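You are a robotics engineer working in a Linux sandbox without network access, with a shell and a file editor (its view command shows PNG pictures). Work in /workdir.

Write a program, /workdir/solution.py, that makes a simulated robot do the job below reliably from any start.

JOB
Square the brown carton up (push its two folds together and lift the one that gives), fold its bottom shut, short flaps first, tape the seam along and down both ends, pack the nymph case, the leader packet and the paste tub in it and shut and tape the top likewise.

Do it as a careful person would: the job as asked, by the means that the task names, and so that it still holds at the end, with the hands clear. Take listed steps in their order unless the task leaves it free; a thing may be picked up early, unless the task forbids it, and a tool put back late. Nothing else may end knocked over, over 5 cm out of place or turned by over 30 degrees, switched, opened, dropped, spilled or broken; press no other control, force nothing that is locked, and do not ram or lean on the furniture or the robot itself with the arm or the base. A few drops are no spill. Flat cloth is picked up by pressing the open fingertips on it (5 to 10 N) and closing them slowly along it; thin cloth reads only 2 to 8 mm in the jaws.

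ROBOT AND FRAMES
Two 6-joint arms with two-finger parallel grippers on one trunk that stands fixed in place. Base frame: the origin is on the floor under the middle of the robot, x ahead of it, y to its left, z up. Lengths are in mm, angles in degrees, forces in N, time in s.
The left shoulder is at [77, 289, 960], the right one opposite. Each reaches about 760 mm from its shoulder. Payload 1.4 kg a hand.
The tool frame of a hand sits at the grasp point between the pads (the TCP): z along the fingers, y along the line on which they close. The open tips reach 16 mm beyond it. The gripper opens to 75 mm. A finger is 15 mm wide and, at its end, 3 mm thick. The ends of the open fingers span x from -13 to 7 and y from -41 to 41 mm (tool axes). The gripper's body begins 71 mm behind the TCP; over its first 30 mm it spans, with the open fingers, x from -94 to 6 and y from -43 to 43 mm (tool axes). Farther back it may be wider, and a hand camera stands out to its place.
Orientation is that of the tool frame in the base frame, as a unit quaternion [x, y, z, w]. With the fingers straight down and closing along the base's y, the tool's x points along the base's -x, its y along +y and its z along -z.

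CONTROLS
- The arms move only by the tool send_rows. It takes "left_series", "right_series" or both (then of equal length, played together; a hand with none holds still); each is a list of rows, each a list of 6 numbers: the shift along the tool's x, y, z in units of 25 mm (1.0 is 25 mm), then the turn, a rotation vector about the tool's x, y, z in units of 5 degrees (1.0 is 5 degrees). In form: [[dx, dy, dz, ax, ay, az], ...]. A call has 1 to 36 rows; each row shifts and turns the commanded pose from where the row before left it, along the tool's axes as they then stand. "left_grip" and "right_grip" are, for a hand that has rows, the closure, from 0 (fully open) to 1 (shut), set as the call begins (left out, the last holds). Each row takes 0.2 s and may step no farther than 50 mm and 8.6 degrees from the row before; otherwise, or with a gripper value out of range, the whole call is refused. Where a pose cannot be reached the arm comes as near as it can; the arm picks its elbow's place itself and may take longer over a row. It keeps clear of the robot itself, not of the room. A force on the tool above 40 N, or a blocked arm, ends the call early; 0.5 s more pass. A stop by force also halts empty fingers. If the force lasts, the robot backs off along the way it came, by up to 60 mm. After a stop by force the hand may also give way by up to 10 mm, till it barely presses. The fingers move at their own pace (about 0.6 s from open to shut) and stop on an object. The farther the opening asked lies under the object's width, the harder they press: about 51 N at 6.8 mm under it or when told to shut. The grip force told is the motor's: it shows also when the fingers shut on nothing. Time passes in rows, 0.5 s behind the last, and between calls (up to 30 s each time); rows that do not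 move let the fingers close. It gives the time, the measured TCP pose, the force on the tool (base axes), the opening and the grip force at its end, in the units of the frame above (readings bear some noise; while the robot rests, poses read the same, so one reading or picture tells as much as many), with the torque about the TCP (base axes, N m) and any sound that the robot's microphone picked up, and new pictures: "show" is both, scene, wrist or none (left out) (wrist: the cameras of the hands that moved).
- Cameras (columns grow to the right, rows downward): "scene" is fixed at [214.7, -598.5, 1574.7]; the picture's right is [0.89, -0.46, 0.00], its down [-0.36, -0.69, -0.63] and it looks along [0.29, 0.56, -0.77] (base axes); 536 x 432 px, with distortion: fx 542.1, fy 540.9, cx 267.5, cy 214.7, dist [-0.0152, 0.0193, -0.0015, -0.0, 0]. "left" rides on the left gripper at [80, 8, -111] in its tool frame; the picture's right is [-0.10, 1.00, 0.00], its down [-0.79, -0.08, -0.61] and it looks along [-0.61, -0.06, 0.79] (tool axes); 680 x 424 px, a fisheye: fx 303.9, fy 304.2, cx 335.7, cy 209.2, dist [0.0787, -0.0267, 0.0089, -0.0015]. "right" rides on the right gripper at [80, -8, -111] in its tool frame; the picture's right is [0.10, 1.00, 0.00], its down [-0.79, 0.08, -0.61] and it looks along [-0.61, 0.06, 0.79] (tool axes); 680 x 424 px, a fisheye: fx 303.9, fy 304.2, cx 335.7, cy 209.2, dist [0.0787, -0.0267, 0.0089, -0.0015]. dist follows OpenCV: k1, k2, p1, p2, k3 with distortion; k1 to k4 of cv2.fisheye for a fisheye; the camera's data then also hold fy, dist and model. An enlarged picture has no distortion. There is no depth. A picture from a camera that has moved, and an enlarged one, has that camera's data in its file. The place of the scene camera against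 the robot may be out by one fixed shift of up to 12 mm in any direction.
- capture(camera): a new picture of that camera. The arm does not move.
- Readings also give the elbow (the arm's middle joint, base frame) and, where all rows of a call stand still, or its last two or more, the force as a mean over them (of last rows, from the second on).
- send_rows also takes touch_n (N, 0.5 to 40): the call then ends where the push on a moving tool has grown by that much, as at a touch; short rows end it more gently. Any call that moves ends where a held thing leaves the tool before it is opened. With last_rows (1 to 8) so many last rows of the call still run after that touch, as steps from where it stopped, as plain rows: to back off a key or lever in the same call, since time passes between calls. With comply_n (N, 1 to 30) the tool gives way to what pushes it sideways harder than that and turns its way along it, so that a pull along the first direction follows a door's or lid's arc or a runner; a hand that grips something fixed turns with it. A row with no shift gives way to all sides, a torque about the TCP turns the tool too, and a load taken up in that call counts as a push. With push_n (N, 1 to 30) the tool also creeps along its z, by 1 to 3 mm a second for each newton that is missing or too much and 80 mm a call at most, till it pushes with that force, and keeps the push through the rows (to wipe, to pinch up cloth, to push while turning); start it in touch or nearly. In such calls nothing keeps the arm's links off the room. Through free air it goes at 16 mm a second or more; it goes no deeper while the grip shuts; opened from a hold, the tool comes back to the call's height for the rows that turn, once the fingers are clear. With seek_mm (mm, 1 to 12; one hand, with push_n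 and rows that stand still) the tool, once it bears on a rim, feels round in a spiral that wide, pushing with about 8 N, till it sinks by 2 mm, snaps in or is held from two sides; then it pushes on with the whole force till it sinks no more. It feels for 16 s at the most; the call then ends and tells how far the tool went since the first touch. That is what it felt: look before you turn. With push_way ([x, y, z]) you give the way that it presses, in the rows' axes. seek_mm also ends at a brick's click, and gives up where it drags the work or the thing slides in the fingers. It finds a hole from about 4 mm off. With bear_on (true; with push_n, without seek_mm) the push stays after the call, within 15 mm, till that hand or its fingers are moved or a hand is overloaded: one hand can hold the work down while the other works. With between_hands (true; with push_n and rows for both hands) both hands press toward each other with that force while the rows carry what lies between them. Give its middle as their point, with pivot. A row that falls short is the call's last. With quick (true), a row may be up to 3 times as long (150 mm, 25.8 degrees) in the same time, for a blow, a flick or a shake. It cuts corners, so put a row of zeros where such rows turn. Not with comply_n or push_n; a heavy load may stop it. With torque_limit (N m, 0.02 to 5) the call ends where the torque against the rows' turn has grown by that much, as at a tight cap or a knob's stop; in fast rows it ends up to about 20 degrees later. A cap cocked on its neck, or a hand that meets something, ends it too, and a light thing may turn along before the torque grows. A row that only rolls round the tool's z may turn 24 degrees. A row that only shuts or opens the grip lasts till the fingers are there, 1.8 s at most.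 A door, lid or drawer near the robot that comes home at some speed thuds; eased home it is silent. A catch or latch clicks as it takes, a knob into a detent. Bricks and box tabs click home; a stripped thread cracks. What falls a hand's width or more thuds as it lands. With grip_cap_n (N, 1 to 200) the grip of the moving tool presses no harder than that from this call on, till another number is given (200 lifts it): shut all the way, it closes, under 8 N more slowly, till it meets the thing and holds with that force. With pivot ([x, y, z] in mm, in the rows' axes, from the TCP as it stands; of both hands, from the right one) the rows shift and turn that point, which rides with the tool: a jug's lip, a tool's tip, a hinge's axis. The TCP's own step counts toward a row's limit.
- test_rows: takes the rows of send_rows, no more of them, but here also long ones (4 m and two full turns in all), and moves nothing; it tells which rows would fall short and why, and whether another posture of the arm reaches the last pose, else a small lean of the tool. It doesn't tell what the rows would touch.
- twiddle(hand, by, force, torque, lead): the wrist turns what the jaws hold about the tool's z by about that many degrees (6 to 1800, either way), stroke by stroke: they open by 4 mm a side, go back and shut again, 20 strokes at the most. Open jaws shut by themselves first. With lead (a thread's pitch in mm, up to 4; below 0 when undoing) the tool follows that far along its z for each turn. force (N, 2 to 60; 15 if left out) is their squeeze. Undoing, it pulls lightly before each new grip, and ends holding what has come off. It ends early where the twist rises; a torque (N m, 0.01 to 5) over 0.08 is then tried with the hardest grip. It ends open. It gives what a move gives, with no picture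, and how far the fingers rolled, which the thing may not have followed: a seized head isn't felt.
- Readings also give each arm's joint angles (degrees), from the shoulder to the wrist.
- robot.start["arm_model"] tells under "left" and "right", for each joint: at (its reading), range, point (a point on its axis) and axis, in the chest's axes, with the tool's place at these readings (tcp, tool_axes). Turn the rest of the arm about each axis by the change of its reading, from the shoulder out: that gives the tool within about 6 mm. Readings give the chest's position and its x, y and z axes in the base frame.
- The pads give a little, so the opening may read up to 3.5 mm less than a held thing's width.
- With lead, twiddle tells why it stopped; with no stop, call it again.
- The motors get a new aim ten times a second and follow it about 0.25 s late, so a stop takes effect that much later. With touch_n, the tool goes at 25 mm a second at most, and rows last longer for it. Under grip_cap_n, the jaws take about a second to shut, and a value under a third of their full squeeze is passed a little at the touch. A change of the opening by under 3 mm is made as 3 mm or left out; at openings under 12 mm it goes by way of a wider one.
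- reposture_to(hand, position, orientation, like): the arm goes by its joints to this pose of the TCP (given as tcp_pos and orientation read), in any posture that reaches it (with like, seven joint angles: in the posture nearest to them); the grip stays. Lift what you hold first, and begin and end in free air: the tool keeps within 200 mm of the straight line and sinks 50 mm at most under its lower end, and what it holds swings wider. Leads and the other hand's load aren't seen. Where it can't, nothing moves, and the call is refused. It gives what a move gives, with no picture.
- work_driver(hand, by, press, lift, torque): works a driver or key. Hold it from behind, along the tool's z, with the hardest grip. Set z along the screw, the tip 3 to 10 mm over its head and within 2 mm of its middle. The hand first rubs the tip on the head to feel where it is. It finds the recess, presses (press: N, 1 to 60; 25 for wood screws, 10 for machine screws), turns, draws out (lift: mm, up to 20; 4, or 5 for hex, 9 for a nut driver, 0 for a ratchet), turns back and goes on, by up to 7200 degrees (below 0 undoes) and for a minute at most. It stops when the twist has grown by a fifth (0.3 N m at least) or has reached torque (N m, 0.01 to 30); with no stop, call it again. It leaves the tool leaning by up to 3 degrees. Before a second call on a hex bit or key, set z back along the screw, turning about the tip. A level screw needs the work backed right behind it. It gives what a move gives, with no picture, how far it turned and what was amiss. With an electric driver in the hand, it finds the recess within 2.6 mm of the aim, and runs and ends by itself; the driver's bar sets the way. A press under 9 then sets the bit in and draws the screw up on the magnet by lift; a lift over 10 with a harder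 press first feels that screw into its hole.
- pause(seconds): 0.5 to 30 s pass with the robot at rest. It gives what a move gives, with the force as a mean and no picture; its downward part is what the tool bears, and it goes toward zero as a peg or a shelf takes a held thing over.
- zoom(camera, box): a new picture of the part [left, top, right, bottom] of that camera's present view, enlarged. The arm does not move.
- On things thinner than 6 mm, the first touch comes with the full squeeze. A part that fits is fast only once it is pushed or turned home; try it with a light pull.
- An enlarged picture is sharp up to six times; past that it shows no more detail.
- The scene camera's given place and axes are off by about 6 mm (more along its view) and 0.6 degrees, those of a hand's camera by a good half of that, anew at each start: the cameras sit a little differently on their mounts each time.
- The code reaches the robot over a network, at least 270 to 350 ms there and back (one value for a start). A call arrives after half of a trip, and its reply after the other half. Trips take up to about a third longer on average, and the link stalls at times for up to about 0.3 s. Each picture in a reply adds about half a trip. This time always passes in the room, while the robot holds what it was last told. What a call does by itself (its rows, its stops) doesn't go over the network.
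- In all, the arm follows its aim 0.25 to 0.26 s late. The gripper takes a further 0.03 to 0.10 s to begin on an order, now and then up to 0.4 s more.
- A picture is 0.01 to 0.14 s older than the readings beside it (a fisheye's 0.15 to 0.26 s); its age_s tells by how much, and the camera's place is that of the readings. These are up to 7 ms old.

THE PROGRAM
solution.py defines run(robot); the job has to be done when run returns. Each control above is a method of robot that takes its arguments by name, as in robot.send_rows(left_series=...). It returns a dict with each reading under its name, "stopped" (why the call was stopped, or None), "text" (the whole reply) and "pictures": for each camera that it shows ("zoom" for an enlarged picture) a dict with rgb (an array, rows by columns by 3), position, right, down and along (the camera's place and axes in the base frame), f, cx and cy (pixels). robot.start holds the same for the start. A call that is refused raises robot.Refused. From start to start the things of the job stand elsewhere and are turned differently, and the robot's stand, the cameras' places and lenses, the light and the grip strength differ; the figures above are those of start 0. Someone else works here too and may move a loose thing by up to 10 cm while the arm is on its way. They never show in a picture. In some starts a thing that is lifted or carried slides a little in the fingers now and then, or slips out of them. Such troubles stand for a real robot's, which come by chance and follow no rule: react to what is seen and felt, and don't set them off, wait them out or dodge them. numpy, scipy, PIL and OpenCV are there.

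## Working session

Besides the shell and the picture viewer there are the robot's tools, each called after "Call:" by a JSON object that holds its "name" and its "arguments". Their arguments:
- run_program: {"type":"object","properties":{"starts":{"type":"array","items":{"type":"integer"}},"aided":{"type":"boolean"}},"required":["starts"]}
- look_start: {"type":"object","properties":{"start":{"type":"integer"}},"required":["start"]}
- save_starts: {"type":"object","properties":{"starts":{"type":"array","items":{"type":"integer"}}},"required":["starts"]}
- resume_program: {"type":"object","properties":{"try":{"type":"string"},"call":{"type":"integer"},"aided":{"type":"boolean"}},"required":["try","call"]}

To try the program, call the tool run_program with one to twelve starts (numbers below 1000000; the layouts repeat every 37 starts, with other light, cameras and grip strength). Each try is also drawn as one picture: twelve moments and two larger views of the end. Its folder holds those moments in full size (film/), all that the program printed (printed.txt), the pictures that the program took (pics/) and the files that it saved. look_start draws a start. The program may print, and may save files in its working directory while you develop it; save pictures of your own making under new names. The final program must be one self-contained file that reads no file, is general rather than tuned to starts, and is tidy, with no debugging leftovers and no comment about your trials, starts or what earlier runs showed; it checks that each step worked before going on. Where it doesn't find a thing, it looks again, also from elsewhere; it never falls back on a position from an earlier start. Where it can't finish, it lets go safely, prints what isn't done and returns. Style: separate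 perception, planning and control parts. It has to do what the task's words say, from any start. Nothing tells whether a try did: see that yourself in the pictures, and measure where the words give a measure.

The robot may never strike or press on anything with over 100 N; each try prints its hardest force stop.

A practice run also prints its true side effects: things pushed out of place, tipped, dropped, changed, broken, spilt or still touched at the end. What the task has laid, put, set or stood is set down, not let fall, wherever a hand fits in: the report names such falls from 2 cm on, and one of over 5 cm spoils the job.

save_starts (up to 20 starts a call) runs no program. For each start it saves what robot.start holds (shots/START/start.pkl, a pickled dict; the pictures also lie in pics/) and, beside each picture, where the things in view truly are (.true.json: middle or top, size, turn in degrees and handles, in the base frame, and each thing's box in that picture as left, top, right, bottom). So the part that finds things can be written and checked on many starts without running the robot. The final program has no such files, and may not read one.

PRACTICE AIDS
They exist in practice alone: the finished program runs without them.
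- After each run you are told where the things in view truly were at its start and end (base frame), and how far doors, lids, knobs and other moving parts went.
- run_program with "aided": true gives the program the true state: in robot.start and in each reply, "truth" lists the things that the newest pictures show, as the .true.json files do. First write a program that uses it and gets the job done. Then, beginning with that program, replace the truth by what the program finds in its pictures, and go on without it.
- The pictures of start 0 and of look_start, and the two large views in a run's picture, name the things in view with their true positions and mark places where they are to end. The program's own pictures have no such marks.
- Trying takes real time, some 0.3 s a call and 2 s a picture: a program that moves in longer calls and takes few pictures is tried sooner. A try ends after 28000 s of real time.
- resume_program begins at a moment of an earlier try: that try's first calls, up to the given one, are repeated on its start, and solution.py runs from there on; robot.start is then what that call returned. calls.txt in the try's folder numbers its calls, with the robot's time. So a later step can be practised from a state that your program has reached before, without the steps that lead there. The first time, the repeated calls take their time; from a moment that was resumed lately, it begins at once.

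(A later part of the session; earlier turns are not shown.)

```bash
cd /workdir && sed -n 1,400p dev/job.py
```

```text
# ---------------------------------------------------------------- control: the steps of the job

SHUT = {h: 1.0 for h in HANDS}


def closure(width):
    return float(np.clip(1 - width / 75, 0, 1))


class Bench:
    """Knows where things are and looks again when they are needed."""

    def __init__(self, rig):
        self.rig = rig
        self.ground = self.flat = self.gun = self.carton = self.spot = None
        self.items = {}

    def watch(self, poses):
        with contextlib.suppress(Stuck):
            self.rig.travel(poses, {h: 0.0 for h in poses})
        return [self.rig.view(h) for h in poses]

    def overview(self, stations, hands=HANDS):
        return [view for station in stations for view in self.watch({h: surveying(h, *station) for h in hands})]

    def survey(self):
        views = []
        for stations in (OVERVIEW, SECOND_OVERVIEW):
            views += self.overview(stations)
            self.flat, self.gun = find_flat(views), find_gun(views)
            self.items = {name: find_item(views, name) for name in SIZE}
            if all(T is not None for T in (self.flat, self.gun, *self.items.values())):
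                break
        else:
            raise Stuck('the carton, the gun or an item is not to be seen')
        loose = [footprint(self.flat, FLAT_SIZE), self.gun_footprint()]
        self.ground = Ground(views, loose + [footprint(A, SIZE[n]) for n, A in self.items.items()])
        self.spot = work_spot(self.ground.edge, self.ground.back)

    def gun_footprint(self):
        return apply(self.gun, GUN_OUTLINE)[:, :2]

    def see(self, what, find, target, hands=HANDS):
        """Looks at a place, then from elsewhere, then over the whole table, till find gives a result."""
        for poses in viewpoints(hands, target) + [None]:
            found = find(self.watch(poses) if poses else self.overview(OVERVIEW, hands))
            if found is not None:
                return found
        raise Stuck(f'the {what} is not to be seen')

    def see_flat(self):
        self.flat = self.see('flat carton', find_flat, pos(self.flat))
        return self.flat

    def see_gun(self):
        self.gun = self.see('tape gun', lambda views: find_gun(views, self.gun), apply(self.gun, GUN_MIDDLE), ('left',))
        return self.gun

    def see_item(self, name):
        self.items[name] = self.see(name, lambda views: find_item(views, name), pos(self.items[name]), ('right',))
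        return self.items[name]

    def see_carton(self, **expected):
        guess = self.carton._replace(**expected)
        self.carton = self.see('carton', lambda views: fit_carton(views, guess), pos(guess.pose) + 30 * Z)
        return self.carton

    def room(self, points, beside=()):
        """How far these points lie from the table's edge and from all that stands on it but the things named."""
        others = [footprint(A, SIZE[n]) for n, A in self.items.items() if n not in beside]
        if self.flat is not None and 'carton' not in beside:
            others.append(footprint(self.flat, FLAT_SIZE))
        if self.carton is not None:
            others.append(footprint(self.carton.pose, (220, 160)))
        return min([self.ground.room(points)] + [distance(points, other) for other in others])


class Items:
    """Handles the three items with the right hand."""

    def __init__(self, rig, bench):
        self.rig, self.bench = rig, bench

    def outline(self, name):
        return footprint(self.bench.items[name], SIZE[name])

    def drag_nearer(self, name):
        """Draws an item that is too far to grasp toward the arm, with the fingertips on its top."""
        rig, A = self.rig, self.bench.items[name]
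        v = drag_way(name, A, lambda points: self.bench.room(points, [name]))
        log('drag', name, I(pos(A)), I(v), round(self.bench.room(self.outline(name) + v[:2], [name])))  #DEV
        rig.travel({'right': drag_pose(name, A, 60)}, {'right': 1})
        rig.settle({'right': drag_pose(name, A, 15)}, tries=1)
        rig.drag({'right': [drag_pose(name, shifted(A, t * v)) for t in np.linspace(0, 1, 5)]})
        self.bench.items[name] = shifted(A, v)

    def pick(self, name, offset=0.0):
        """Takes an item; returns the hand's pose in the item's frame."""
        rig, bench, width = self.rig, self.bench, SIZE[name][1]
        A = bench.see_item(name)
        for _ in range(8):
            G = item_grasp(name, A, offset)
            if G is None:
                self.drag_nearer(name)
                A = bench.see_item(name)
                continue
            rig.travel({'right': up(G, 60)}, {'right': 0})
            rig.settle({'right': up(G, 45)}, tries=1)
            seen = find_item([rig.view('right')], name, A)
            if seen is None:
                rig.lift('right', 80)
                A = bench.see_item(name)
                continue
            moved, A = gap(A, seen), seen
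            bench.items[name] = A
            if moved[0] > 20 or moved[1] > 15 or item_grasp(name, A, offset) is None:
                continue
            G = A @ min(item_grasps(name, offset), key=lambda T: gap(A @ T, G)[1])
            rig.settle({'right': up(G, 22)}, tries=1)
            if not rig.go('right', G, step=10) and abs(rig.grip('right', 1, 25) - width) < 6:
                rig.go('right', up(G, 45), step=15)
                if abs(rig.width('right') - width) < 6:
                    return inv(A) @ G
            rig.grip('right', 0)
            rig.lift('right', 70)
            A = bench.see_item(name)
        raise Stuck(f'the {name} could not be picked up')

    def holding(self, name):
        return abs(self.rig.width('right') - SIZE[name][1]) < 6

    def carry(self, name, *stations):
        """Carries the held item through these poses; tells whether it is still held."""
        for T in stations:
            self.rig.go('right', *by_joints('right', self.rig.aim('right'), T), step=25)
            if not self.holding(name):
                self.bench.items[name][:2, 3] = tip_of(self.rig.pose('right'))[:2]
                self.rig.lift('right', 40)
                return False
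        return True

    def place_for(self, name, zone, grasp):
        """A place outside the zone for an item, and the room round it."""
        def room(points):
            return min(self.bench.room(points, [name]), distance(points, zone))

        return free_place(name, self.bench.items[name], grasp, room)

    def set_aside(self, name, zone):
        rig, items = self.rig, self.bench.items
        grasp = self.pick(name)
        B, _ = self.place_for(name, zone, grasp)
        log('aside', name, show(items[name]), show(B), round(_))  #DEV
        if self.carry(name, up(B @ grasp, 45)):
            rig.settle({'right': up(B @ grasp, 15)}, tries=1)
            rig.go('right', up(B @ grasp, -3), step=8)
            items[name] = B
            rig.grip('right', 0)
            rig.go('right', up(B @ grasp, 45))
            rig.lift('right', 35)

    def clear(self, zone):
        """Brings all items within reach, but away from where the carton will be handled."""
        bench, items, moved = self.bench, self.bench.items, set()
        for _ in range(16):
            names = sorted(items, key=lambda n: np.linalg.norm(pos(items[n]) - shoulder('right')))
            grasps = {n: item_grasp(n, items[n], STOWAGE[n][0]) for n in names}
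            near, far = [n for n in names if grasps[n] is not None], [n for n in names if grasps[n] is None]
            needed = [zone]
            for k, n in enumerate(far):
                v = drag_way(n, items[n], lambda points: bench.room(points, near + far[:k + 1]))
                needed += [self.outline(n) + t * v[:2] for t in np.linspace(0, 1, 6)]
            needed = np.vstack(needed)
            blocking = [n for n in near if distance(self.outline(n), needed) < 12]
            if blocking:
                name = blocking[0]
                if self.place_for(name, needed, inv(items[name]) @ grasps[name])[1] < 18:
                    name = next((n for n in near if n != name and n not in moved), name)
                self.set_aside(name, needed)
                moved.add(name)
            elif far:
                name = far[0]
                bench.see_item(name)
                self.drag_nearer(name)
            else:
                return
            bench.see_item(name)
        raise Stuck('the items could not be brought within reach and out of the way')

    def lower(self, name, depth):
        """Lowers the held item into the carton, where it should rest with the fingertips at this depth."""
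        rig, bench = self.rig, self.bench
        rig.settle({'right': stowing_pose(name, bench.carton.pose, 150)}, tries=1, step=15)
        bench.carton = fit_carton([rig.view('right')], bench.carton, steady=True) or bench.carton
        C = bench.carton.pose
        if rig.go('right', *[stowing_pose(name, C, z) for z in (150, 110, 66)], step=15, touch_n=14):
            return False
        rig.settle({'right': stowing_pose(name, C, 66)})
        if not rig.go('right', *[stowing_pose(name, C, z) for z in (30, depth + 10)], step=10, touch_n=14):
            rig.touch('right', -16 * Z, 5)
        return rig.tip('right', C)[2] < depth + 30

    def stow(self, name):
        """Lays an item on the carton's middle strip, which the short flaps leave free."""
        rig, bench = self.rig, self.bench
        offset, _, _, foot = STOWAGE[name]
        for _ in range(3):
            C = bench.carton.pose
            rig.travel({'left': parked('left')})
            self.pick(name, offset)
            over = stowing_pose(name, C, 150)
            beside = [reachable('right', tip_at(vec(C[0, 3] + 5, C[1, 3] - 195, z), rig.aim('right')[:3, :3]))
                      for z in (TABLE + 75, tip_of(over)[2])]
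            if not self.carry(name, *beside, over):
                continue
            if not any(self.lower(name, foot + SIZE[name][2] - GRIP_DEPTH) for _ in range(3)):
                raise Stuck(f'the {name} does not go into the carton')
            C = bench.carton.pose
            log('stowed', name, I(rig.tip('right', C)))  #DEV
            rig.grip('right', closure(SIZE[name][1] + 10))
            rig.go('right', *[stowing_pose(name, C, z) for z in (30, 100, 150)], step=20)
            del bench.items[name]
            bench.see_carton()
            return
        raise Stuck(f'the {name} could not be packed')


class Gun:
    """Handles the tape gun with the left hand."""

    def __init__(self, rig, bench):
        self.rig, self.bench = rig, bench
        self.home = self.ready = None
        self.in_hand = False
        self.free_trim = np.eye(4)
        self.bias = np.zeros(4)

    def take(self, grasp):
        """Grips the gun where it was last seen; tells whether that worked."""
        rig, bench, U = self.rig, self.bench, self.bench.gun
        rig.travel({'left': up(U @ grasp, 90)}, {'left': 0})
        rig.settle({'left': up(U @ grasp, 60)}, tries=1)
        seen = find_gun([rig.view('left')], U)
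        if seen is not None and gap(seen @ grasp, U @ grasp)[0] < 30:
            bench.gun = U = seen
            rig.settle({'left': up(U @ grasp, 40)}, tries=1)
            self.free_trim = rig.trim['left']
            self.in_hand = not rig.go('left', U @ grasp, step=15) and 17 < rig.grip('left', 1) < 27
        if not self.in_hand:
            rig.grip('left', 0)
            rig.lift('left', 90)
        return self.in_hand

    def check(self, stopped):
        """Raises if the last move was stopped or has lost the gun."""
        if self.rig.width('left') < 15:
            self.in_hand = False
            self.rig.trim['left'] = self.free_trim
            raise Dropped('the tape gun slipped out of the fingers')
        if stopped:
            raise Stuck('the tape gun was stopped')

    def release(self, U, grasp):
        rig = self.rig
        rig.trim['left'] = self.free_trim
        rig.go('left', up(U @ grasp, -2), step=10)
        rig.grip('left', 0.2)
        self.in_hand, self.bench.gun = False, U
        rig.go('left', up(U @ grasp, 50), reachable('left', up(U @ grasp, 110)))

    def bearing(self, U, grasp):
        return loaded('left', U @ grasp, [(GUN_WEIGHT * Z, apply(U, (-130, 48, 0)))])

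    def lay(self, goal):
        """Moves the lying gun to another place on the table."""
        rig, bench = self.rig, self.bench
        for _ in range(8):
            off = gap(bench.see_gun() @ pose(GUN_MIDDLE), goal @ pose(GUN_MIDDLE))
            if off[0] < 22 and off[1] < 10:
                return
            grasp, way = gun_move(bench.ground.back, bench.gun, goal)
            if grasp is None:
                raise Stuck('the tape gun lies out of reach')
            if self.take(grasp):
                way = gun_way(bench.ground.back, bench.gun, up(way[-1], -12))
                rig.go('left', *[self.bearing(U, grasp) for U in way], step=20, turn=5)
                self.release(up(rig.aim('left') @ inv(grasp), -12) if rig.last['stopped'] else up(way[-1], -12), grasp)
        raise Stuck('the tape gun could not be laid in place')

    def lay_ready(self):
        if self.home is None:
            self.home = self.bench.see_gun()
            self.ready = gun_ready(self.bench.ground.edge, self.bench.ground.back, self.home)
        self.lay(self.ready)

    def carry(self, *stations):
        for T in stations:
            self.check(self.rig.go('left', *by_joints('left', self.rig.aim('left'), T), step=20, turn=6))

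    def roller(self, C):
        """Where the readings put the roller on the carton, and the gun's pitch."""
        U = inv(C) @ self.rig.pose('left') @ inv(TAPING_GRASP)
        return np.r_[pos(U), heading((-U[0, 0], -U[2, 0]))]

    def to(self, C, x, z, pitch, push=(0, 0), step=8.0, pressed=None, within=None):
        """Moves the roller in the seam's plane; what it misses across the push is made up next time."""
        goal, free = vec(x, 0, z, pitch), vec(pressed != 'wall', 1, pressed != 'top', 1)
        for _ in range(1 if within is None else 4):
            aim = goal + self.bias
            self.check(self.rig.go('left', taping_pose(C, aim[:3], aim[3], push), step=step, turn=4))
            missed = free * (goal - self.roller(C))
            self.bias = np.clip(self.bias + 0.6 * missed, -30, 30)
            if pressed == 'top':
                self.bias[2] += np.clip(self.rig.last['left_force'][2] + push[1] + 2, -4, 8)
            if within is not None and np.abs(missed[:3]).max() < within:
                return

    def sighted(self, C):
        """The carton's frame, shifted so that the readings give the roller's place as it is seen."""
        view = self.rig.view('right')
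        carton = fit_carton([view], self.bench.carton, steady=True)
        if carton is None:
            return C
        self.bench.carton = carton
        read = self.rig.pose('left') @ inv(TAPING_GRASP)
        seen = find_roller(view, carton, apply(inv(C), pos(read)))
        return C if seen is None else shifted(carton.pose, pos(read) - apply(carton.pose, seen))

    def tape(self):
        """Lays one strip up the near end, along the seam and down the far end, and cuts it.

        Tells for each of these three parts whether the tape was heard to run off the roll unbroken.
        """
        rig, C = self.rig, self.bench.carton.pose
        wall, top = HALF_LONG + BOARD + ROLLER, SHUT_FACE + ROLLER
        self.bias = np.zeros(4)
        self.carry(self.bearing(up(self.bench.gun, 150), TAPING_GRASP), taping_pose(C, (45, 155, 120), 82))
        self.check(rig.go('left', taping_pose(C, (-95, 105, 115), 88), step=25))
        self.to(C, -132, 78, 84, step=15)
        self.to(C, -128, 64, 80, within=8)
        C = self.sighted(C)
        self.to(C, -130, 40, 80)
        self.to(C, -129, 4, 79, step=12, within=4)
        rig.listen()
        self.to(C, -wall, 4, 79, (4, 0), 6, 'wall')
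        self.to(C, -wall, 20, 80, (4, 1.5), 8, 'wall')
        start = rig.listen()
        self.to(C, -wall, 42, 80, (4, 1.5), 8, 'wall')
        near = rig.listen()
        self.to(C, -wall, 56, 82, (1.5, 0), 8, 'wall')
        self.to(C, -110, top + 9, 87, within=8)
        self.to(C, -90, top + 6, 92)
        lifted = self.bias[2]
        self.to(C, -88, top, 92, (0, -8), 8, 'top')
        for x in (-84, -56, -28):
            C = self.sighted(C)
            self.to(C, x, top, 92, (2.5, -8), 8, 'top')
        self.leave_seam()
        for x, pitch, *lead in ((-3, 83, 8, 0), (22, 70, 6, 2), (46, 59, 1, 6), (68, 49, -2, 4)):
            C = self.sighted(C)
            self.bias[1:3] += lead
            self.to(C, x, top, pitch, (2.5, -7), 8, 'top')
        self.steady()
        C = self.sighted(C)
        self.to(C, 92, top, 40, (2.5, -6), 8, 'top')
        C = self.sighted(C)
        self.to(C, 100, top, 38, (2.5, -6), 8, 'top', within=9)
        self.bias[2] = lifted
        self.to(C, wall + 12, top - 4, 38)
        self.to(C, wall + 13, 36, 38, within=6)
        along = rig.listen()
        self.to(C, wall, 36, 38, (-4, 0), 8, 'wall')
        for z in (20, 6):
            self.to(C, wall, z, 38, (-4, -1), 8, 'wall')
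        far = rig.listen()
        for pitch in (45, 55, 63):
            self.to(C, wall, 6, pitch, (-4, 0), 8, 'wall')
            if rig.heard.endswith('snap'):
                break
        log('tape', start, '|', near, '|', along, '|', far, '|', rig.heard, pitch)  #DEV
        self.to(C, wall + 22, 12, pitch)
        self.to(C, wall + 18, 100, 72, step=20)
        rig.lift('right', 90, step=20)
        return vec('rip' in start + near, 'rip' in along and 'snap' not in near + along, 'rip' in far) > 0

    def leave_seam(self):
        """Once the tape holds the flaps, the right hand makes way."""
        C = self.bench.carton.pose
        self.rig.go('right', hold_pose(C, SHUT_FACE + 12, 18), step=12)
        self.rig.go('right', hold_pose(C, SHUT_FACE + 18, -90), step=20)

    def steady(self):
        """The right hand holds the carton beside the seam, against the push on the far end."""
        C = self.bench.carton.pose
        self.rig.go('right', shifted(steady_pose(C, 25), -50 * C[:3, 1]), steady_pose(C, 18), step=20)
        self.rig.go('right', steady_pose(C, 0, 12), step=10)

    def put_down(self):
        self.carry(*[self.bearing(up(self.ready, height), TAPING_GRASP) for height in (185, 20)])
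        self.release(self.ready, TAPING_GRASP)
```

```bash
cd /workdir && sed -n 400,740p dev/job.py
```

```text
        self.release(self.ready, TAPING_GRASP)


class Job:
    def __init__(self, robot):
        self.rig = Rig(robot)
        self.bench = Bench(self.rig)
        self.items = Items(self.rig, self.bench)
        self.gun = Gun(self.rig, self.bench)

    def place(self, z, turned=0.0):
        x, y, yaw = self.bench.spot
        return placed(x, y, z, yaw + turned)

    def flat_place(self):
        y = min(self.bench.gun_footprint()[:, 1].min() - FOLD - 130, 70)
        return placed(min(np.clip(self.bench.spot[0] + 45, 0, 445), self.bench.ground.back - 135), y, TABLE, 0)

    def make_room(self):
        self.bench.survey()
        F, goal = self.bench.flat, self.flat_place()
        swept = [footprint(blend(F, goal, t), FLAT_SIZE) for t in np.linspace(0.3, 1, 8)]
        fingers = footprint(goal @ pose((0, -FOLD - 25, 0)), (90, 60))
        self.items.clear(np.vstack(swept + [fingers, footprint(self.place(TABLE), (310, 240))]))

    def fetch_flat(self):
        """Slides the flat carton to where both hands reach its folds, with its bottom flaps near."""
        rig, goal = self.rig, self.flat_place()
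        for _ in range(9):
            F = self.bench.see_flat()
            turn = -heading(F[:3, 0])
            if gap(F, goal)[0] < 18 and abs(turn) < 6:
                return F
            turn = np.clip(turn, -50, 50)
            end = pose(pos(goal), rot(Z, turn) @ F[:3, :3])
            ahead = np.clip(372 - min(F[0, 3], goal[0, 3]) + 2 * abs(turn), -30, 38)
            at = {h: (F[:3, :3].T @ rot(Z, -turn / 2) @ vec(ahead, 92 * SIDE[h], 0))[:2] for h in HANDS}
            rig.travel({h: up(slide_pose(h, F, at[h]), 70) for h in HANDS}, SHUT)
            rig.settle({h: up(slide_pose(h, F, at[h]), 18) for h in HANDS}, tries=1)
            path = [short_of(self.bench.ground.back, blend(F, end, t), min(1, 3 * t)) for t in np.linspace(0, 1, 7)]
            rig.drag({h: [slide_pose(h, P, at[h]) for P in path] for h in HANDS})
            self.bench.flat = path[-1]
        raise Stuck('the flat carton could not be slid into reach')

    def meet_folds(self, F, height):
        """Brings the left fingertips to the foot of their fold and the right ones to the middle of theirs."""
        rig = self.rig

        def beside(clear, z):
            return {h: fold_pose(h, F, SIDE[h] * (FOLD + clear), z[h]) for h in HANDS}

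        rig.travel(beside(16, dict(left=90, right=90)), SHUT)
        rig.settle(beside(16, dict(left=18, right=18)), tries=1)
        level = {}
        for h, lift in (('left', 2.0), ('right', height)):
            rig.touch(h, -35 * Z)
            level[h] = min(rig.tip(h, F)[2], 6) + lift
            rig.nudge(h, 14 * Z)
        rig.move(beside(12, {h: level[h] + 2 for h in HANDS}), step=8)
        for inward in (4, 4, 12):
            steps = {h: Z * (level[h] - rig.tip(h, F)[2]) - inward * SIDE[h] * F[:3, 1] for h in HANDS}
            rig.move({h: shifted(rig.aim(h), steps[h]) for h in HANDS}, step=4)
        return {h: apply(inv(F), tip_of(rig.aim(h)))[1:] + (5 * SIDE[h], 0) for h in HANDS}

    def open_folds(self, F, height):
        """Pushes the two folds together, lifts the right one and leads its wall past upright."""
        rig, tips = self.rig, self.meet_folds(F, height)
        hinge = tips['right'] + (2 * HALF_SHORT, -4)

        def squeeze(hand, force, lift=0.0):
            push = -SIDE[hand] * force * F[:3, 1] - Z * (hand == 'left')
            return pressing(hand, fold_pose(hand, F, *tips[hand] + (0, lift * (hand == 'right'))), push)

        def span():
            return np.linalg.norm(rig.tip('left', F) - rig.tip('right', F))

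        rig.follow({h: [squeeze(h, *p) for p in ((5, 0), (12, 0), (18, 5), (20, 24))] for h in HANDS}, step=4, turn=2)
        held, opened = span(), False
        if held > 2 * FOLD - 35:
            rig.move({'left': squeeze('left', 12), 'right': squeeze('right', 16, 45)}, step=4, turn=2)
            log('folds', round(held), round(span()))  #DEV
            rig.move({'left': squeeze('left', 4), 'right': wall_pose(F, hinge, 45)}, step=4, turn=2)
            rig.go('right', wall_pose(F, hinge, 54), wall_pose(F, hinge, 62), step=8)
            opened = span() < held - 20
            log('folds', round(held), round(span()))  #DEV
        if opened:
            self.crease_corners(F, hinge)
        elif held > 2 * FOLD - 35:
            rig.follow({h: [squeeze(h, 10, 24), squeeze(h, 3, 3)] for h in HANDS}, step=8, turn=3)
        rig.move({h: up(shifted(rig.aim(h), 22 * SIDE[h] * F[:3, 1]), 12) for h in HANDS}, step=12)
        rig.move({h: reachable(h, fold_pose(h, F, SIDE[h] * (FOLD + 25), 190)) for h in HANDS})
        if opened and F[1, 3] < 50:
            ends = ((hinge[0] - 90, 170), (hinge[0] - 90, 50), (-40 - F[1, 3], 50), (-65 - F[1, 3], 60), (-80 - F[1, 3], 190))
            rig.go('right', *[fold_pose('right', F, y, z) for y, z in ends], step=15)
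        return opened

    def crease_corners(self, F, hinge):
        """Holds the walls well past upright, twice, so that they spring back to square."""
        for _ in range(2):
            self.rig.go('right', *[wall_pose(F, hinge, a) for a in np.linspace(65, 118, 11)])
            self.rig.wait(30)
            snap(self.rig, 'max')  #DEV
            self.rig.go('right', *[fold_pose('right', F, hinge[0] + y, z) for y, z in ((55, 170), (-90, 175), (-90, 120))], step=15)
            snap(self.rig, 'rest')  #DEV

    def square(self):
        bench = self.bench
        for height in (8.0, 6.5, 9.5, 7.5, 5.0, 11.0, 8.5):
            F = self.fetch_flat()
            if self.open_folds(F, height):
                bench.flat, bench.carton = None, Carton(lying_tube(F))
                bench.see_carton()
                return
        raise Stuck('the carton did not square up')

    def let_go(self):
        """The right hand leaves the long flap that it pinches."""
        rig = self.rig
        rig.grip('right', 0.5)
        rig.go('right', backed(rig.aim('right'), 70), up(backed(rig.aim('right'), 70), 40))

    def stand_up(self):
        """Stands the tube on its top flaps, turned ahead by as much as the folding turns it back."""
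        rig, bench = self.rig, self.bench
        L, C = bench.carton.pose @ pose((bench.carton.offset(), 0, 0)), shifted(self.place(ON_FLAPS, 12), vec(-8, -20, 0))
        rig.travel({'right': up(L @ FLAP_ENTRY, 55)}, {'right': 0.1})
        rig.settle({'right': up(L @ FLAP_ENTRY, 20)}, tries=1)
        rig.go('right', L @ FLAP_ENTRY, L @ upper_flap_grasp(25), step=12, turn=5)
        log('pinch', rig.grip('right', 1))  #DEV
        lifted = shifted(L, vec(0, 10, 50))
        path = [blend(lifted, up(C, 25), t) @ upper_flap_grasp(25 - 25 * t) for t in np.linspace(0, 1, 8)]
        rig.go('right', path[0], step=10)
        rig.go('right', *path, step=20, turn=5)
        rig.settle({'right': up(C, 18) @ upper_flap_grasp(0)}, tries=1)
        rig.go('right', C @ upper_flap_grasp(0), step=8)
        self.let_go()
        bench.see_carton(pose=C @ pose((15, 0, 0)), shear=12.0)

    def align(self, within=(13, 3.5)):
        """Slides the carton back to the work spot between both hands, if it has wandered off."""
        rig, bench = self.rig, self.bench

        def clamp(C, *how):
            return {h: sliding_pose(h, C, *how) for h in HANDS}

        for _ in range(3):
            C = bench.carton.pose
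            goal = self.place(C[2, 3])
            if gap(C, goal)[0] < within[0] and gap(C, goal)[1] < within[1]:
                return
            rig.travel(clamp(C, 0, 45, 110), SHUT)
            rig.settle(clamp(C, 0, 18), tries=1, step=20)
            rig.move(clamp(C), step=6)
            rig.follow({h: [clamp(blend(C, goal, t), 8)[h] for t in np.linspace(0, 1, 4)] for h in HANDS}, step=8, turn=3)
            left, right = (rig.tip(h, goal) for h in HANDS)
            missed = placed((left[0] + right[0]) / 2 + 15, (left[1] + right[1]) / 2, 0, heading(left - right) - 90)
            rig.move(clamp(goal @ inv(missed), 8), step=6, turn=3)
            rig.follow({h: [clamp(goal, 0, 22)[h], clamp(goal, 0, 50, 120)[h]] for h in HANDS}, step=15)
            bench.see_carton(pose=goal)

    def splay(self):
        """Bends the long flaps outward, so that the short ones pass between them."""
        rig, C = self.rig, self.bench.carton.pose

        def tips(y, z):
            return {h: splay_pose(h, C, y, z) for h in HANDS}

        rig.travel(tips(52, 150), SHUT)
        rig.settle(tips(52, 135), tries=1)
        for y, z, step in ((52, 96, 12), (84, 96, 6), (58, 100, 10), (58, 160, 30)):
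            rig.move(tips(y, z), step=step)
        self.bench.see_carton()

    def start_shorts(self):
        """Bends the short flaps in one by one from above, as a squeeze would collapse the loose tube."""
        rig, bench = self.rig, self.bench
        for k, end in enumerate((1, -1)):
            for _ in range(4):
                carton = bench.carton
                first = min(carton.shorts[k], 0)
                if carton.shorts[k] > 22:
                    break
                rig.travel({'left': starting_pose(carton, end, first, lift=45, inward=-12), 'right': parked('right')}, SHUT)
                rig.settle({'left': starting_pose(carton, end, first, lift=22, inward=-12)}, tries=1)
                presses = zip((first + 5, 12, 20, 30, 45, 60, 72), (3, 5, 6, 6, 6, 6, 6))
                if not rig.go('left', *[starting_pose(carton, end, a, f, inward=5) for a, f in presses], step=4):
                    rig.wait(5)
                    rig.go('left', *[starting_pose(carton, end, a) for a in (60, 45, 30)], step=15)
                rig.go('left', starting_pose(carton, end, 25, lift=50), step=15)
                squared = carton.pose @ pose(R=rot(Z, -0.6 * carton.shear))
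                bench.see_carton(pose=squared, shear=2.0, shorts=tuple(np.where(np.arange(2) == k, 38, carton.shorts)))
            else:
                raise Stuck('a short flap does not bend in')

    def fold_shorts(self):
        """Folds both short flaps far past level, so that they spring back no farther than level."""
        rig, bench = self.rig, self.bench
        for _ in range(4):
            self.align((28, 10))
            C, now = bench.carton.pose, dict(zip(HANDS, bench.carton.shorts))
            rig.travel({h: short_pose(h, C, min(now[h], 60) - 22, lift=62) for h in HANDS}, SHUT)
            rig.settle({h: short_pose(h, C, now[h] - 22) for h in HANDS}, tries=1, step=15)
            angles = [*np.arange(min(now.values()) + 5, 141, 15), 150, 160]
            folds = {h: [short_pose(h, C, max(a, now[h]), np.interp(a, (0, 22, 75, 85, 140, 160), (0, 5.5, 5.5, 4, 4, 6))) for a in angles] for h in HANDS}
            if not rig.follow(folds, step=5):
                rig.wait(20)
                rig.follow({h: [short_pose(h, C, a) for a in (130, 105, 80, 55)] for h in HANDS}, step=15)
            rig.move({h: short_pose(h, C, 55, lift=70) for h in HANDS}, step=20)
            if min(bench.see_carton(shorts=(92.0, 92.0)).shorts) > 85:
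                return
            if min(bench.carton.shorts) < 40:
                self.splay()
        raise Stuck('the short flaps do not stay down')

    def fold_long(self, side, now):
        """Creases a long flap from above; the left hand keeps the carton from sliding away from the first."""
        rig, C = self.rig, self.bench.carton.pose
        backed_up, now = side < 0 and now < 15, min(now, 0)
        over = long_pose(C, side, now, lift=60 if side > 0 else 35, inward=-12)
        beside = sliding_pose('left', C, 0, 18)
        aside = [reachable('left', shifted(beside, v)) for v in (vec(15, 80, 25), vec(30, 170, 130))]
        rig.travel({'left': aside[1] if backed_up else parked('left'), 'right': over}, SHUT)
        if backed_up:
            rig.go('left', aside[0])
            rig.settle({'left': beside}, tries=1, step=20)
            rig.go('left', sliding_pose('left', C, 0, 1), step=8)
        rig.settle({'right': long_pose(C, side, now, lift=22, inward=-12)}, tries=1)
        start = ((now + 2, 2), (now / 2 + 5, 4), (12, 6), (20, 8), (30, 8))
        rest = ((45, 8), (60, 8), (75, 8), (90, 8)) if side < 0 else ((45, 8), (60, 11), (72, 12), (82, 12))
        for presses in (start, rest):
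            if rig.go('right', *[long_pose(C, side, a, f, inward=5 * (0 < a < (99 if side < 0 else 40))) for a, f in presses], step=8):
                break
            if backed_up and presses is start:
                rig.go('left', beside, *aside)
        rig.wait(5)
        rig.go('right', reachable('right', long_pose(C, side, 90, lift=85)), step=15)

    def fold_longs(self):
        bench = self.bench
        for _ in range(5):
            left, right = bench.carton.longs
            if min(left, right) >= 38:
                return
            self.align((28, 10))
            self.fold_long(*((-1, right) if right < 38 else (1, left)))
            bench.see_carton(longs=(left if right < 38 else 50.0, 50.0))
        raise Stuck('the long flaps do not fold in')

    def hold_longs(self):
        """Holds both long flaps down with the right hand; tells whether they are level."""
        rig, bench, C = self.rig, self.bench, self.bench.carton.pose
        aside = watching('left', pos(C) + 50 * Z, -62, 55, 450)
        rig.travel({'left': aside, 'right': hold_pose(C, 130, 38)}, {'right': 1})
        rig.settle({'right': hold_pose(C, 110, 38)}, tries=1)
        rig.go('right', *[hold_pose(C, *p) for p in ((80, 35, 8), (65, 28, 12), (55, 18, 14), (49, 18, 14))], step=8)
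        held = fit_carton([rig.view(h) for h in HANDS], bench.carton._replace(longs=(90.0, 90.0)))
        bench.carton = held or bench.carton
        return held is not None and min(held.longs) > 78

    def tape_seam(self):
        """One go at taping; tells which of the strip's three parts were laid."""
        rig, gun = self.rig, self.gun
        laid = np.zeros(3, bool)
        gun.lay_ready()
        try:
            if self.hold_longs() and gun.take(TAPING_GRASP):
                laid = gun.tape()
                gun.put_down()
        except Dropped:
            rig.lift('left', 40)
        if rig.tip('right', self.bench.carton.pose)[2] < 100:
            rig.lift('right', 110, step=20)
        return laid

    def close_end(self):
        self.fold_shorts()
        laid = np.zeros(3, bool)
        for _ in range(4):
            self.fold_longs()
            self.align()
            laid |= self.tape_seam()
            C = self.bench.see_carton(longs=(90.0, 90.0) if laid.any() else (55.0, 55.0)).pose
            self.bench.watch({'left': watching('left', apply(C, (100, 0, 20)), heading(C[:3, 0]) - 125, 55, 260)})  #DEV
            if laid.all() and min(self.bench.carton.longs) > 80:
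                return
        raise Stuck('the tape does not hold the seam')

    def close_bottom(self):
        self.start_shorts()
        self.close_end()

    def turn_over(self):
        """Tips the carton onto its far end with both hands, then stands it on its bottom with the left."""
        rig, bench = self.rig, self.bench
        C, (x, y, _) = bench.carton.pose, bench.spot
        end = placed(min(max(x - 25, 385), bench.ground.back - 181), y, TABLE, 5)

        def clamp(angle, force=0.0, clear=0.0, lift=0.0):
            return {h: up(clamp_pose(h, C, end, angle, force, clear), lift) for h in HANDS}

        rig.travel(clamp(0, 0, 18, 50), SHUT)
        rig.settle(clamp(0, 0, 18), tries=1, step=15)
        rig.move(clamp(0), step=5)
        angles = (0, 5, 10, 15, 22, 30, 38, 45, 52, 60, 66, 72, 78, 84, 90)
        rig.follow({h: [clamp(a, 12)[h] for a in angles] for h in HANDS}, step=8, turn=4)
        rig.move(clamp(90, 0, 18), step=6)
        rig.move({h: reachable(h, T) for h, T in clamp(90, 0, 40, 60).items()})
        lying = end @ pose((LONG_HINGE + FLAP, 0, 103.5), rot(Y, -90))
        N = swung(bench.see_carton(pose=lying, shorts=(0.0, 0.0), longs=(0.0, 0.0), legs=90.0).pose, -22)
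        C = self.place(ON_BOTTOM)
        grasp = side_flap_grasp(N, C)
        rig.travel({'left': up(N @ backed(grasp, 48), 120), 'right': parked('right')}, {'left': 0.1})
        rig.settle({'left': N @ backed(grasp, 48)}, tries=1)
        rig.settle({'left': N @ grasp}, tries=1, step=12)
        log('pinch', rig.grip('left', 1))  #DEV
        rig.go('left', *[righting(N, C, t) @ grasp for t in np.linspace(0, 1, 9)], step=15, turn=5)
        rig.settle({'left': righting(N, C, 1) @ grasp}, tries=1)
        rig.go('left', C @ grasp, step=6)
        rig.grip('left', 0.5)
        rig.go('left', backed(rig.aim('left'), 45))
        bench.see_carton(pose=C)

    def pack(self):
        self.splay()
        for name in (CASE, PACKET, TUB):
            self.items.stow(name)
        self.align()

    def steps(self):
        return [('make room for the carton', self.make_room),
                ('square the carton up', self.square),
                ('stand it bottom up', self.stand_up),
                ('lay the tape gun ready', self.gun.lay_ready),
                ('shut and tape the bottom', self.close_bottom),
                ('turn the carton over', self.turn_over),
                ('pack the items', self.pack),
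                ('shut and tape the top', self.close_end),
                ('put the tape gun back', lambda: self.gun.lay(self.gun.home))]
```

```bash
cd /workdir && cat dev/plan.py
```

```text
# ---------------------------------------------------------------- planning: poses of the hands

def up(T, height):
    return shifted(T, Z * height)


def backed(T, distance):
    return T @ pose((0, 0, -distance))


def leaning(toward_x, toward_y, camera=180.0):
    """Fingers that point down and lean toward x and y; the camera rides at this heading."""
    return from_rotvec(vec(toward_y, -toward_x, 0)) @ rot(Z, camera - 180) @ DOWN


def margin(hand, *poses):
    return min(joints(hand, T)[1] for T in poses)


def reachable(hand, T, wanted=6.0):
    """The pose leant about its fingertips, away from the shoulder, as far as the arm needs."""
    axis = np.cross(tip_of(T) - shoulder(hand), Z)
    best = T
    for lean in range(3, 40, 3):
        if margin(hand, best) >= wanted:
            break
        leant = tip_at(tip_of(T), rot(axis, lean) @ T[:3, :3])
        best = max(best, leant, key=lambda P: margin(hand, P))
    return best


def by_joints(hand, A, B):
    """A path on which the joints turn evenly and the tool does not dip below both ends."""
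    a, b = joints(hand, A)[0], joints(hand, B)[0]
    path = [forward(hand, a + t * (b - a))[0] for t in np.linspace(0, 1, 9)[1:-1]]
    low = min(A[2, 3], B[2, 3])
    return [up(T, max(0.0, low - T[2, 3])) for T in path] + [B]


def dragging(hand, path, force=5.0):
    """Commands that press the fingertips down along a path and overcome the friction of what they drag."""
    ways = [np.zeros(3)] + [unit(tip_of(B) - tip_of(A) + 1e-6) for A, B in zip(path, path[1:])]
    return [pressing(hand, T, force * (0.55 * way - Z)) for T, way in zip(path, ways)]


def watching(hand, target, bearing, slant, distance):
    """The pose that shows the target above the fingers, seen along this bearing and slant."""
    sight = rot(Z, bearing) @ vec(sin(slant), 0, -cos(slant))
    R = rot(Z, bearing) @ leaning(slant - 22, 0)
    poses = [reachable(hand, pose(target - d * sight - R @ vec(80, 8 * SIDE[hand], -111), R), 4)
             for d in np.arange(distance, 220, -25)]
    return next((T for T in poses if margin(hand, T) > 3), poses[0])


def viewpoints(hands, target):
    """A first and a second choice of poses from which to look at a target."""
    if len(hands) > 1:
        return [{h: watching(h, target, -SIDE[h] * 62, *how) for h in hands} for how in ((47, 385), (56, 420))]
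    hand, = hands
    away = (target - shoulder(hand))[:2]
    slant, distance = (np.interp(np.linalg.norm(away), (250, 700), ends) for ends in ((25, 55), (320, 390)))
    return [{hand: watching(hand, target, heading(away) - SIDE[hand] * turn, slant, distance + more)}
            for turn, more in ((10, 0), (35, 50))]


def surveying(hand, x, y, bearing):
    return pose((x, SIDE[hand] * y, TABLE + 305), rot(Z, -SIDE[hand] * bearing) @ leaning(10, 0))


OVERVIEW = ((330, 490, 70), (245, 430, 0), (280, 170, 25))
SECOND_OVERVIEW = ((300, 400, 0), (400, 300, 80), (250, 120, -20))


def parked(hand):
    return surveying(hand, 280, 380, 0)


def work_spot(edge, back):
    """Where the carton is shut: well on the table, clear of what stands behind, in reach of both arms.

    The seam runs to the right of the right forearm, so that the tape gun passes it.
    """
    x = max(edge + 73, min(405, back - 210), 352)
    y = np.interp(x, (352, 448), (55, 22)) + np.clip(0.9 * (x + 210 - back), 0, 42)
    return vec(x, y, heading(vec(x, y, 0) - shoulder('right')) - 11.5)


# the flat carton

def slide_pose(hand, F, at):
    """Fingertips on the flat carton, at this point of it."""
    tip = apply(F, np.r_[at, 11])
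    return reachable(hand, tip_at(tip, rot(Z, heading(tip - shoulder(hand))) @ leaning(30, 0)), 15)


def short_of(back, F, share):
    """The flat carton's pose, drawn back by this share of what it would run into the thing behind."""
    return shifted(F, -X * share * max(0.0, footprint(F, FLAT_SIZE)[:, 0].max() + 12 - back))


def fold_pose(hand, F, y, z):
    """Shut fingertips beside a fold of the flat carton."""
    return F @ tip_at(vec(0, y, z), leaning(0, -35 * SIDE[hand]))


def wall_pose(F, hinge, angle, radius=130.0):
    """The right fingertips behind the wall that rises about this hinge."""
    return fold_pose('right', F, hinge[0] - radius * cos(angle), hinge[1] + radius * sin(angle))


def lying_tube(F):
    """The carton's frame once it is squared up where it lay flat."""
    return F @ pose((0, 35, HALF_SHORT + 2), np.column_stack([Y, -Z, -X]))


def upper_flap_grasp(bend):
    """The right hand's pinch on the lying tube's upper flap, which is bent up by so much."""
    hinge = pose((0, -68, LONG_HINGE))
    grasp = pose((-12, -68, 84), frame(vec(1, 0, -1), vec(-1, 0, -1)))
    return hinge @ pose(R=rot(X, bend)) @ inv(hinge) @ grasp


FLAP_ENTRY = pose((-22, -70, 115), upper_flap_grasp(42)[:3, :3])


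# the flaps

def splay_pose(hand, C, y, z):
    """Fingertips inside a long flap."""
    R = rot(Y, -10 if hand == 'left' else -20) @ rot(X, -25 * SIDE[hand]) @ DOWN
    return reachable(hand, C @ tip_at(vec(-40, SIDE[hand] * y, z), R))


def short_pose(hand, C, angle, force=0.0, lift=0.0):
    """Fingertips on the outside of a short flap that is folded by this angle."""
    lean = np.interp(angle, (80, 125, 160), (-10, -5, -4 if hand == 'left' else 4))
    R = rot(Z, 180 * (hand == 'right')) @ leaning(lean, np.interp(angle, (80, 130), (-25, -22)), 90)
    out = SIDE[hand] * X
    along, normal = Z * cos(angle) - out * sin(angle), out * cos(angle) + Z * sin(angle)
    tip = out * HALF_LONG + Z * (SHORT_HINGE + lift) + 43 * along + 8.5 * normal
    T = reachable(hand, C @ tip_at(tip, R), 8)
    return pressing(hand, T, -force * C[:3, :3] @ normal)


def ramp(C, side, slope, y, z, x, roll):
    """The right fingers' sloping backs laid across the carton, with their tips on this side."""
    back = unit(vec(0, -side, math.tan(math.radians(slope))))
    R = rot(back, roll) @ frame(back, Z) @ frame(vec(-cos(39), 0, -sin(39)), -Z).T
    return C @ pose(vec(x, side * y, z) - R @ vec(-10, 0, TIP), R)


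def stretch(C):
    """How far the right arm has to reach for the carton, from 0 to 1."""
    return float(np.clip((C[0, 3] - 400) / 60, 0, 1))


def starting_pose(carton, end, angle, force=0.0, lift=0.0, inward=0.0):
    """The left fingers' backs on the free edge of the short flap at this end."""
    E = carton.pose @ placed(end * HALF_LONG, 0, 0, -90 * end - 0.8 * carton.shear) @ pose((0, -HALF_LONG, 0))
    y = HALF_LONG - FLAP * sin(angle) + BOARD * cos(angle)
    z = SHORT_HINGE + FLAP * cos(angle) + BOARD * sin(angle)
    slope = float(np.interp(angle, (-20, 0, 25, 70), (42, 28, 28, 8)))
    T = ramp(E, 1, slope, y + 24 - inward, z + lift - 24 * math.tan(math.radians(slope)), 0, 15 * end)
    slant = float(np.interp(angle, (25, 55), (15, 0)))
    return pressing('left', T, -force * E[:3, :3] @ vec(0, sin(slant), cos(slant)), apply(E, (0, y, z)))


def long_pose(C, side, angle, force=0.0, lift=0.0, inward=0.0):
    """The right fingers' backs on the free edge of a long flap; the one on side -1 goes first."""
    y = HALF_SHORT - FLAP * sin(angle) + BOARD * cos(angle)
    z = LONG_HINGE + FLAP * cos(angle) + BOARD * sin(angle)
    if side < 0:
        x, level, least, roll = 0, (50, 88), np.interp(angle, (30, 75), (60, 85)), np.interp(angle, (30, 70), (-35, -22))
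    else:
        x, level, least, roll = 30, (20, 50), 38, 35 + 8 * stretch(C)
    slope = float(np.interp(angle, (-25, 0, *level), (48, 30, 28, 2 + 2 * side)))
    reach = max(least, y + 24)
    T = ramp(C, side, slope, reach - inward, z + lift - (reach - y) * math.tan(math.radians(slope)), x, roll)
    slant = float(np.interp(angle, (25, 55), (18, 0)))
    push = -force * C[:3, :3] @ vec(0, side * sin(slant), cos(slant))
    return pressing('right', T, push, apply(C, (x, side * y, z)))


def hold_pose(C, z, reach, force=0.0):
    """The right fingers across the far half of the seam, on both long flaps."""
    turned = C @ placed(50, 0, 0, stretch(C) * np.interp(reach, (-90, 18), (-14, 0)))
    T = ramp(turned, 1, 7, reach, z, 0, 20 + stretch(C) * np.interp(z, (67, 110), (0, 10)))
    return pressing('right', T, -force * Z, apply(C, (50, 0, SHUT_FACE)))


def steady_pose(C, lift=0.0, force=0.0):
    """The right fingertips on the shut carton beside the seam, with the camera on the seam."""
    T = ramp(C, 1, 16, -42, SHUT_FACE + lift, -20, 10)
    return pressing('right', T, -force * Z)


# moving the carton and turning it over

def sliding_pose(hand, C, force=0.0, clear=0.0, lift=0.0):
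    """Fingertips on a long wall of the standing carton."""
    tip = vec(-15, SIDE[hand] * (74.5 + clear), 18 + lift)
    T = reachable(hand, C @ tip_at(tip, rot(Y, 10 if hand == 'left' else -30) @ rot(X, -38 * SIDE[hand]) @ DOWN))
    return pressing(hand, T, -SIDE[hand] * force * C[:3, 1])


def clamp_pose(hand, C, end, angle, force=0.0, clear=0.0):
    """Fingertips on a long wall while the carton is tipped over its far edge, which ends at end."""
    edge = blend(C @ pose((103, 0, TABLE - ON_FLAPS)), end, min(1, angle / 60))
    lift = np.interp(angle, (0, 30, 50, 65, 72, 90), (0, 0, 15, 15, 0, -6))
    tip = Z * lift + rot(Y, angle) @ vec(-186, SIDE[hand] * (74.5 + clear), 136)
    pitch = 0.8 * (np.clip(angle, 30, 70) - 50) - (5 if hand == 'left' else 25)
    T = reachable(hand, edge @ tip_at(tip, rot(Y, pitch) @ rot(X, -38 * SIDE[hand]) @ DOWN))
    return pressing(hand, T, -SIDE[hand] * force * edge[:3, 1])


def righting(lying, C, t):
    """The carton's pose on its way from lying on an end wall to standing at C."""
    tilt, yaw = 90 * (1 - t), heading(lying[:3, 1]) - 90
    p = pos(lying) + t * (pos(C) - pos(lying))
    p[2] = TABLE + 103.5 * sin(tilt) + 50 * cos(tilt) + 22
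    return pose(p, rot(Z, yaw + t * (heading(C[:3, 0]) - yaw)) @ rot(Y, -tilt))


def swung(lying, deg):
    """The lying carton turned about the edge of its left flap."""
    edge = pose(apply(lying, (0, 72, 94)))
    return edge @ pose(R=rot(Z, deg)) @ inv(edge) @ lying


def side_flap_grasp(lying, C):
    """The left hand's pinch on the side flap of the lying carton, as steep as the arm's reach allows."""
    def grasp(lean):
        return pose((20 + max(0, 18 - lean), 72, 94), rot(Y, lean) @ DOWN)

    def ease(lean):
        ends = lying @ backed(grasp(lean), 48), righting(lying, C, 1) @ backed(grasp(lean), 35)
        return min(margin('left', *ends), 8) + 0.1 * lean

    return grasp(max(range(-12, 31, 3), key=ease))


# the tape gun

CARRY_GRASP = pose((-200, 33.5, -3), leaning(10, 0))
TAPING_GRASP = pose((-195, 33.5, -3), leaning(5, 0) @ rot(Z, 180))


def gun_ready(edge, back, home):
    """How the gun must lie, near its own place, for the left hand to take it with the camera toward the roller."""
    inward = max(0.0, 375 - apply(home, GUN_MIDDLE)[1])
    x = min(max(445, edge + 125) + 0.4 * inward, back - 105)
    return placed(x, 420 - inward, GUN_LEVEL, -62 - 0.12 * inward) @ pose(-GUN_MIDDLE)


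def gun_way(back, A, B):
    """The lying gun's poses from A to B, just over the table and short of what stands behind."""
    def at(t):
        U = blend(A @ pose(GUN_MIDDLE), B @ pose(GUN_MIDDLE), t) @ pose(-GUN_MIDDLE)
        over = max(0.0, apply(U, GUN_OUTLINE)[:, 0].max() + 22 - back)
        return shifted(U, vec(-over * min(1, 5 * t, 5 - 5 * t), 0, 12))

    return [at(t) for t in np.linspace(0, 1, 11)]


def gun_move(back, A, B):
    """A grasp and the way along which it brings the gun from A to B, or as far as the wrist turns."""
    for share in (1, 0.75, 0.5, 0.3):
        way = gun_way(back, A, blend(A @ pose(GUN_MIDDLE), B @ pose(GUN_MIDDLE), share) @ pose(-GUN_MIDDLE))
        for grasp in (CARRY_GRASP, TAPING_GRASP):
            if margin('left', *[U @ grasp for U in way], up(A @ grasp, 50), up(way[-1] @ grasp, 40)) > 3:
                return grasp, way
    return None, None


def gun_pose(C, roller, pitch):
    """The gun with its roller at this point of the carton and its handle raised by pitch ahead of it."""
    back, side = vec(-cos(pitch), 0, -sin(pitch)), vec(-sin(pitch), 0, cos(pitch))
    return C @ pose(roller, np.column_stack([back, side, np.cross(back, side)]))


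def taping_pose(C, roller, pitch, push=(0, 0)):
    """The left hand's command for that, bearing the gun and pushing along the carton's x and z."""
    U = gun_pose(C, roller, pitch)
    loads = [(GUN_WEIGHT * Z, apply(U, (-130, 48, 0))), (C[:3, :3] @ vec(push[0], 0, push[1]), pos(U))]
    return loaded('left', U @ TAPING_GRASP, loads)


# the contents

# name: (grasp point off the middle, y of the fingers in the carton, side of the camera, z of the foot)
STOWAGE = {CASE: (34, 42, 1, -44), PACKET: (16, -43, -1, -17), TUB: (0, 43, 1, -17)}
GRIP_DEPTH = 16.0
GRASP_REACH = 470.0


def item_grasps(name, offset):
    """Upright grasps across an item, in its frame."""
    tip = vec(-offset, 0, SIZE[name][2] / 2 - GRIP_DEPTH)
    return [pose(R=rot(Z, a)) @ tip_at(tip, DOWN) for a in range(0, 360, 15 if name == TUB else 180)]


def item_grasp(name, A, offset):
    """The grasp that suits the right arm best, or None if the item is out of its reach."""
    def ease(T):
        return min(margin('right', T, up(T, 60)), 25) - 0.02 * abs(joints('right', T)[0][5])

    best = max((A @ T for T in item_grasps(name, offset)), key=ease)
    return best if margin('right', best, up(best, 60)) > 3 else None


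def drag_pose(name, A, lift=0.0):
    """The right fingertips on top of an item."""
    tip = pos(A) + Z * (SIZE[name][2] / 2 + lift)
    return reachable('right', tip_at(tip, rot(Z, heading(tip - shoulder('right'))) @ leaning(35, 0)), 12)


def drag_way(name, A, room):
    """The shift that brings a far item within the arm's grasp along the roomiest way."""
    outline, inward = footprint(A, SIZE[name]), heading(shoulder('right') - pos(A))
    options = []
    for turn in range(-75, 76, 15):
        least = 15.0
        for length in range(40, 300, 20):
            v = rot(Z, inward + turn) @ X * length
            least = min(least, room(outline + v[:2]))
            radius = np.linalg.norm((pos(A) + v - shoulder('right'))[:2])
            far = radius > GRASP_REACH
            options.append((10 * least - 0.2 * length - 0.3 * abs(turn) - far * (100 + radius / 2), tuple(v)))
            if not far:
                break
    return vec(*max(options)[1])


def free_place(name, A, grasp, room):
    """The best place to set a held item down, filling up from the far right, and the room round it."""
    best = -np.inf, A, 0.0
    for radius in range(250, 460, 20):
        for azimuth in range(-39, 24, 3):
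            p = shoulder('right') + rot(Z, azimuth) @ X * radius
            for turn in (0, -45, 45):
                B = placed(p[0], p[1], A[2, 3], azimuth + turn + heading(A[:3, 0]) - heading((A @ grasp)[:3, 0]) + 180)
                free = min(room(footprint(B, SIZE[name])), 30)
                score = free - 0.08 * azimuth - 0.02 * abs(turn) - 0.01 * abs(radius - 360)
                if score > best[0] and margin('right', B @ grasp, up(B @ grasp, 80)) > 10:
                    best = score, B, free
    return best[1:]


def stowing_pose(name, C, z):
    """The right hand over an item's place in the carton, with its fingertips at height z."""
    _, y, camera, _ = STOWAGE[name]
    y *= np.interp(z, (30, 150), (1, 0.6))
    return reachable('right', C @ tip_at(vec(0, y, z), leaning(0, 0, 90 * camera)), 3)


def footprint(T, size):
    """Points that cover a thing's outline on the table."""
    grid = [np.linspace(-s / 2, s / 2, int(s / 20) + 2) for s in size[:2]]
    return apply(T, [(x, y, 0) for x in grid[0] for y in grid[1]])[:, :2]


def distance(a, b):
    return float(np.sqrt(((a[:, None] - b[None]) ** 2).sum(2).min()))
```

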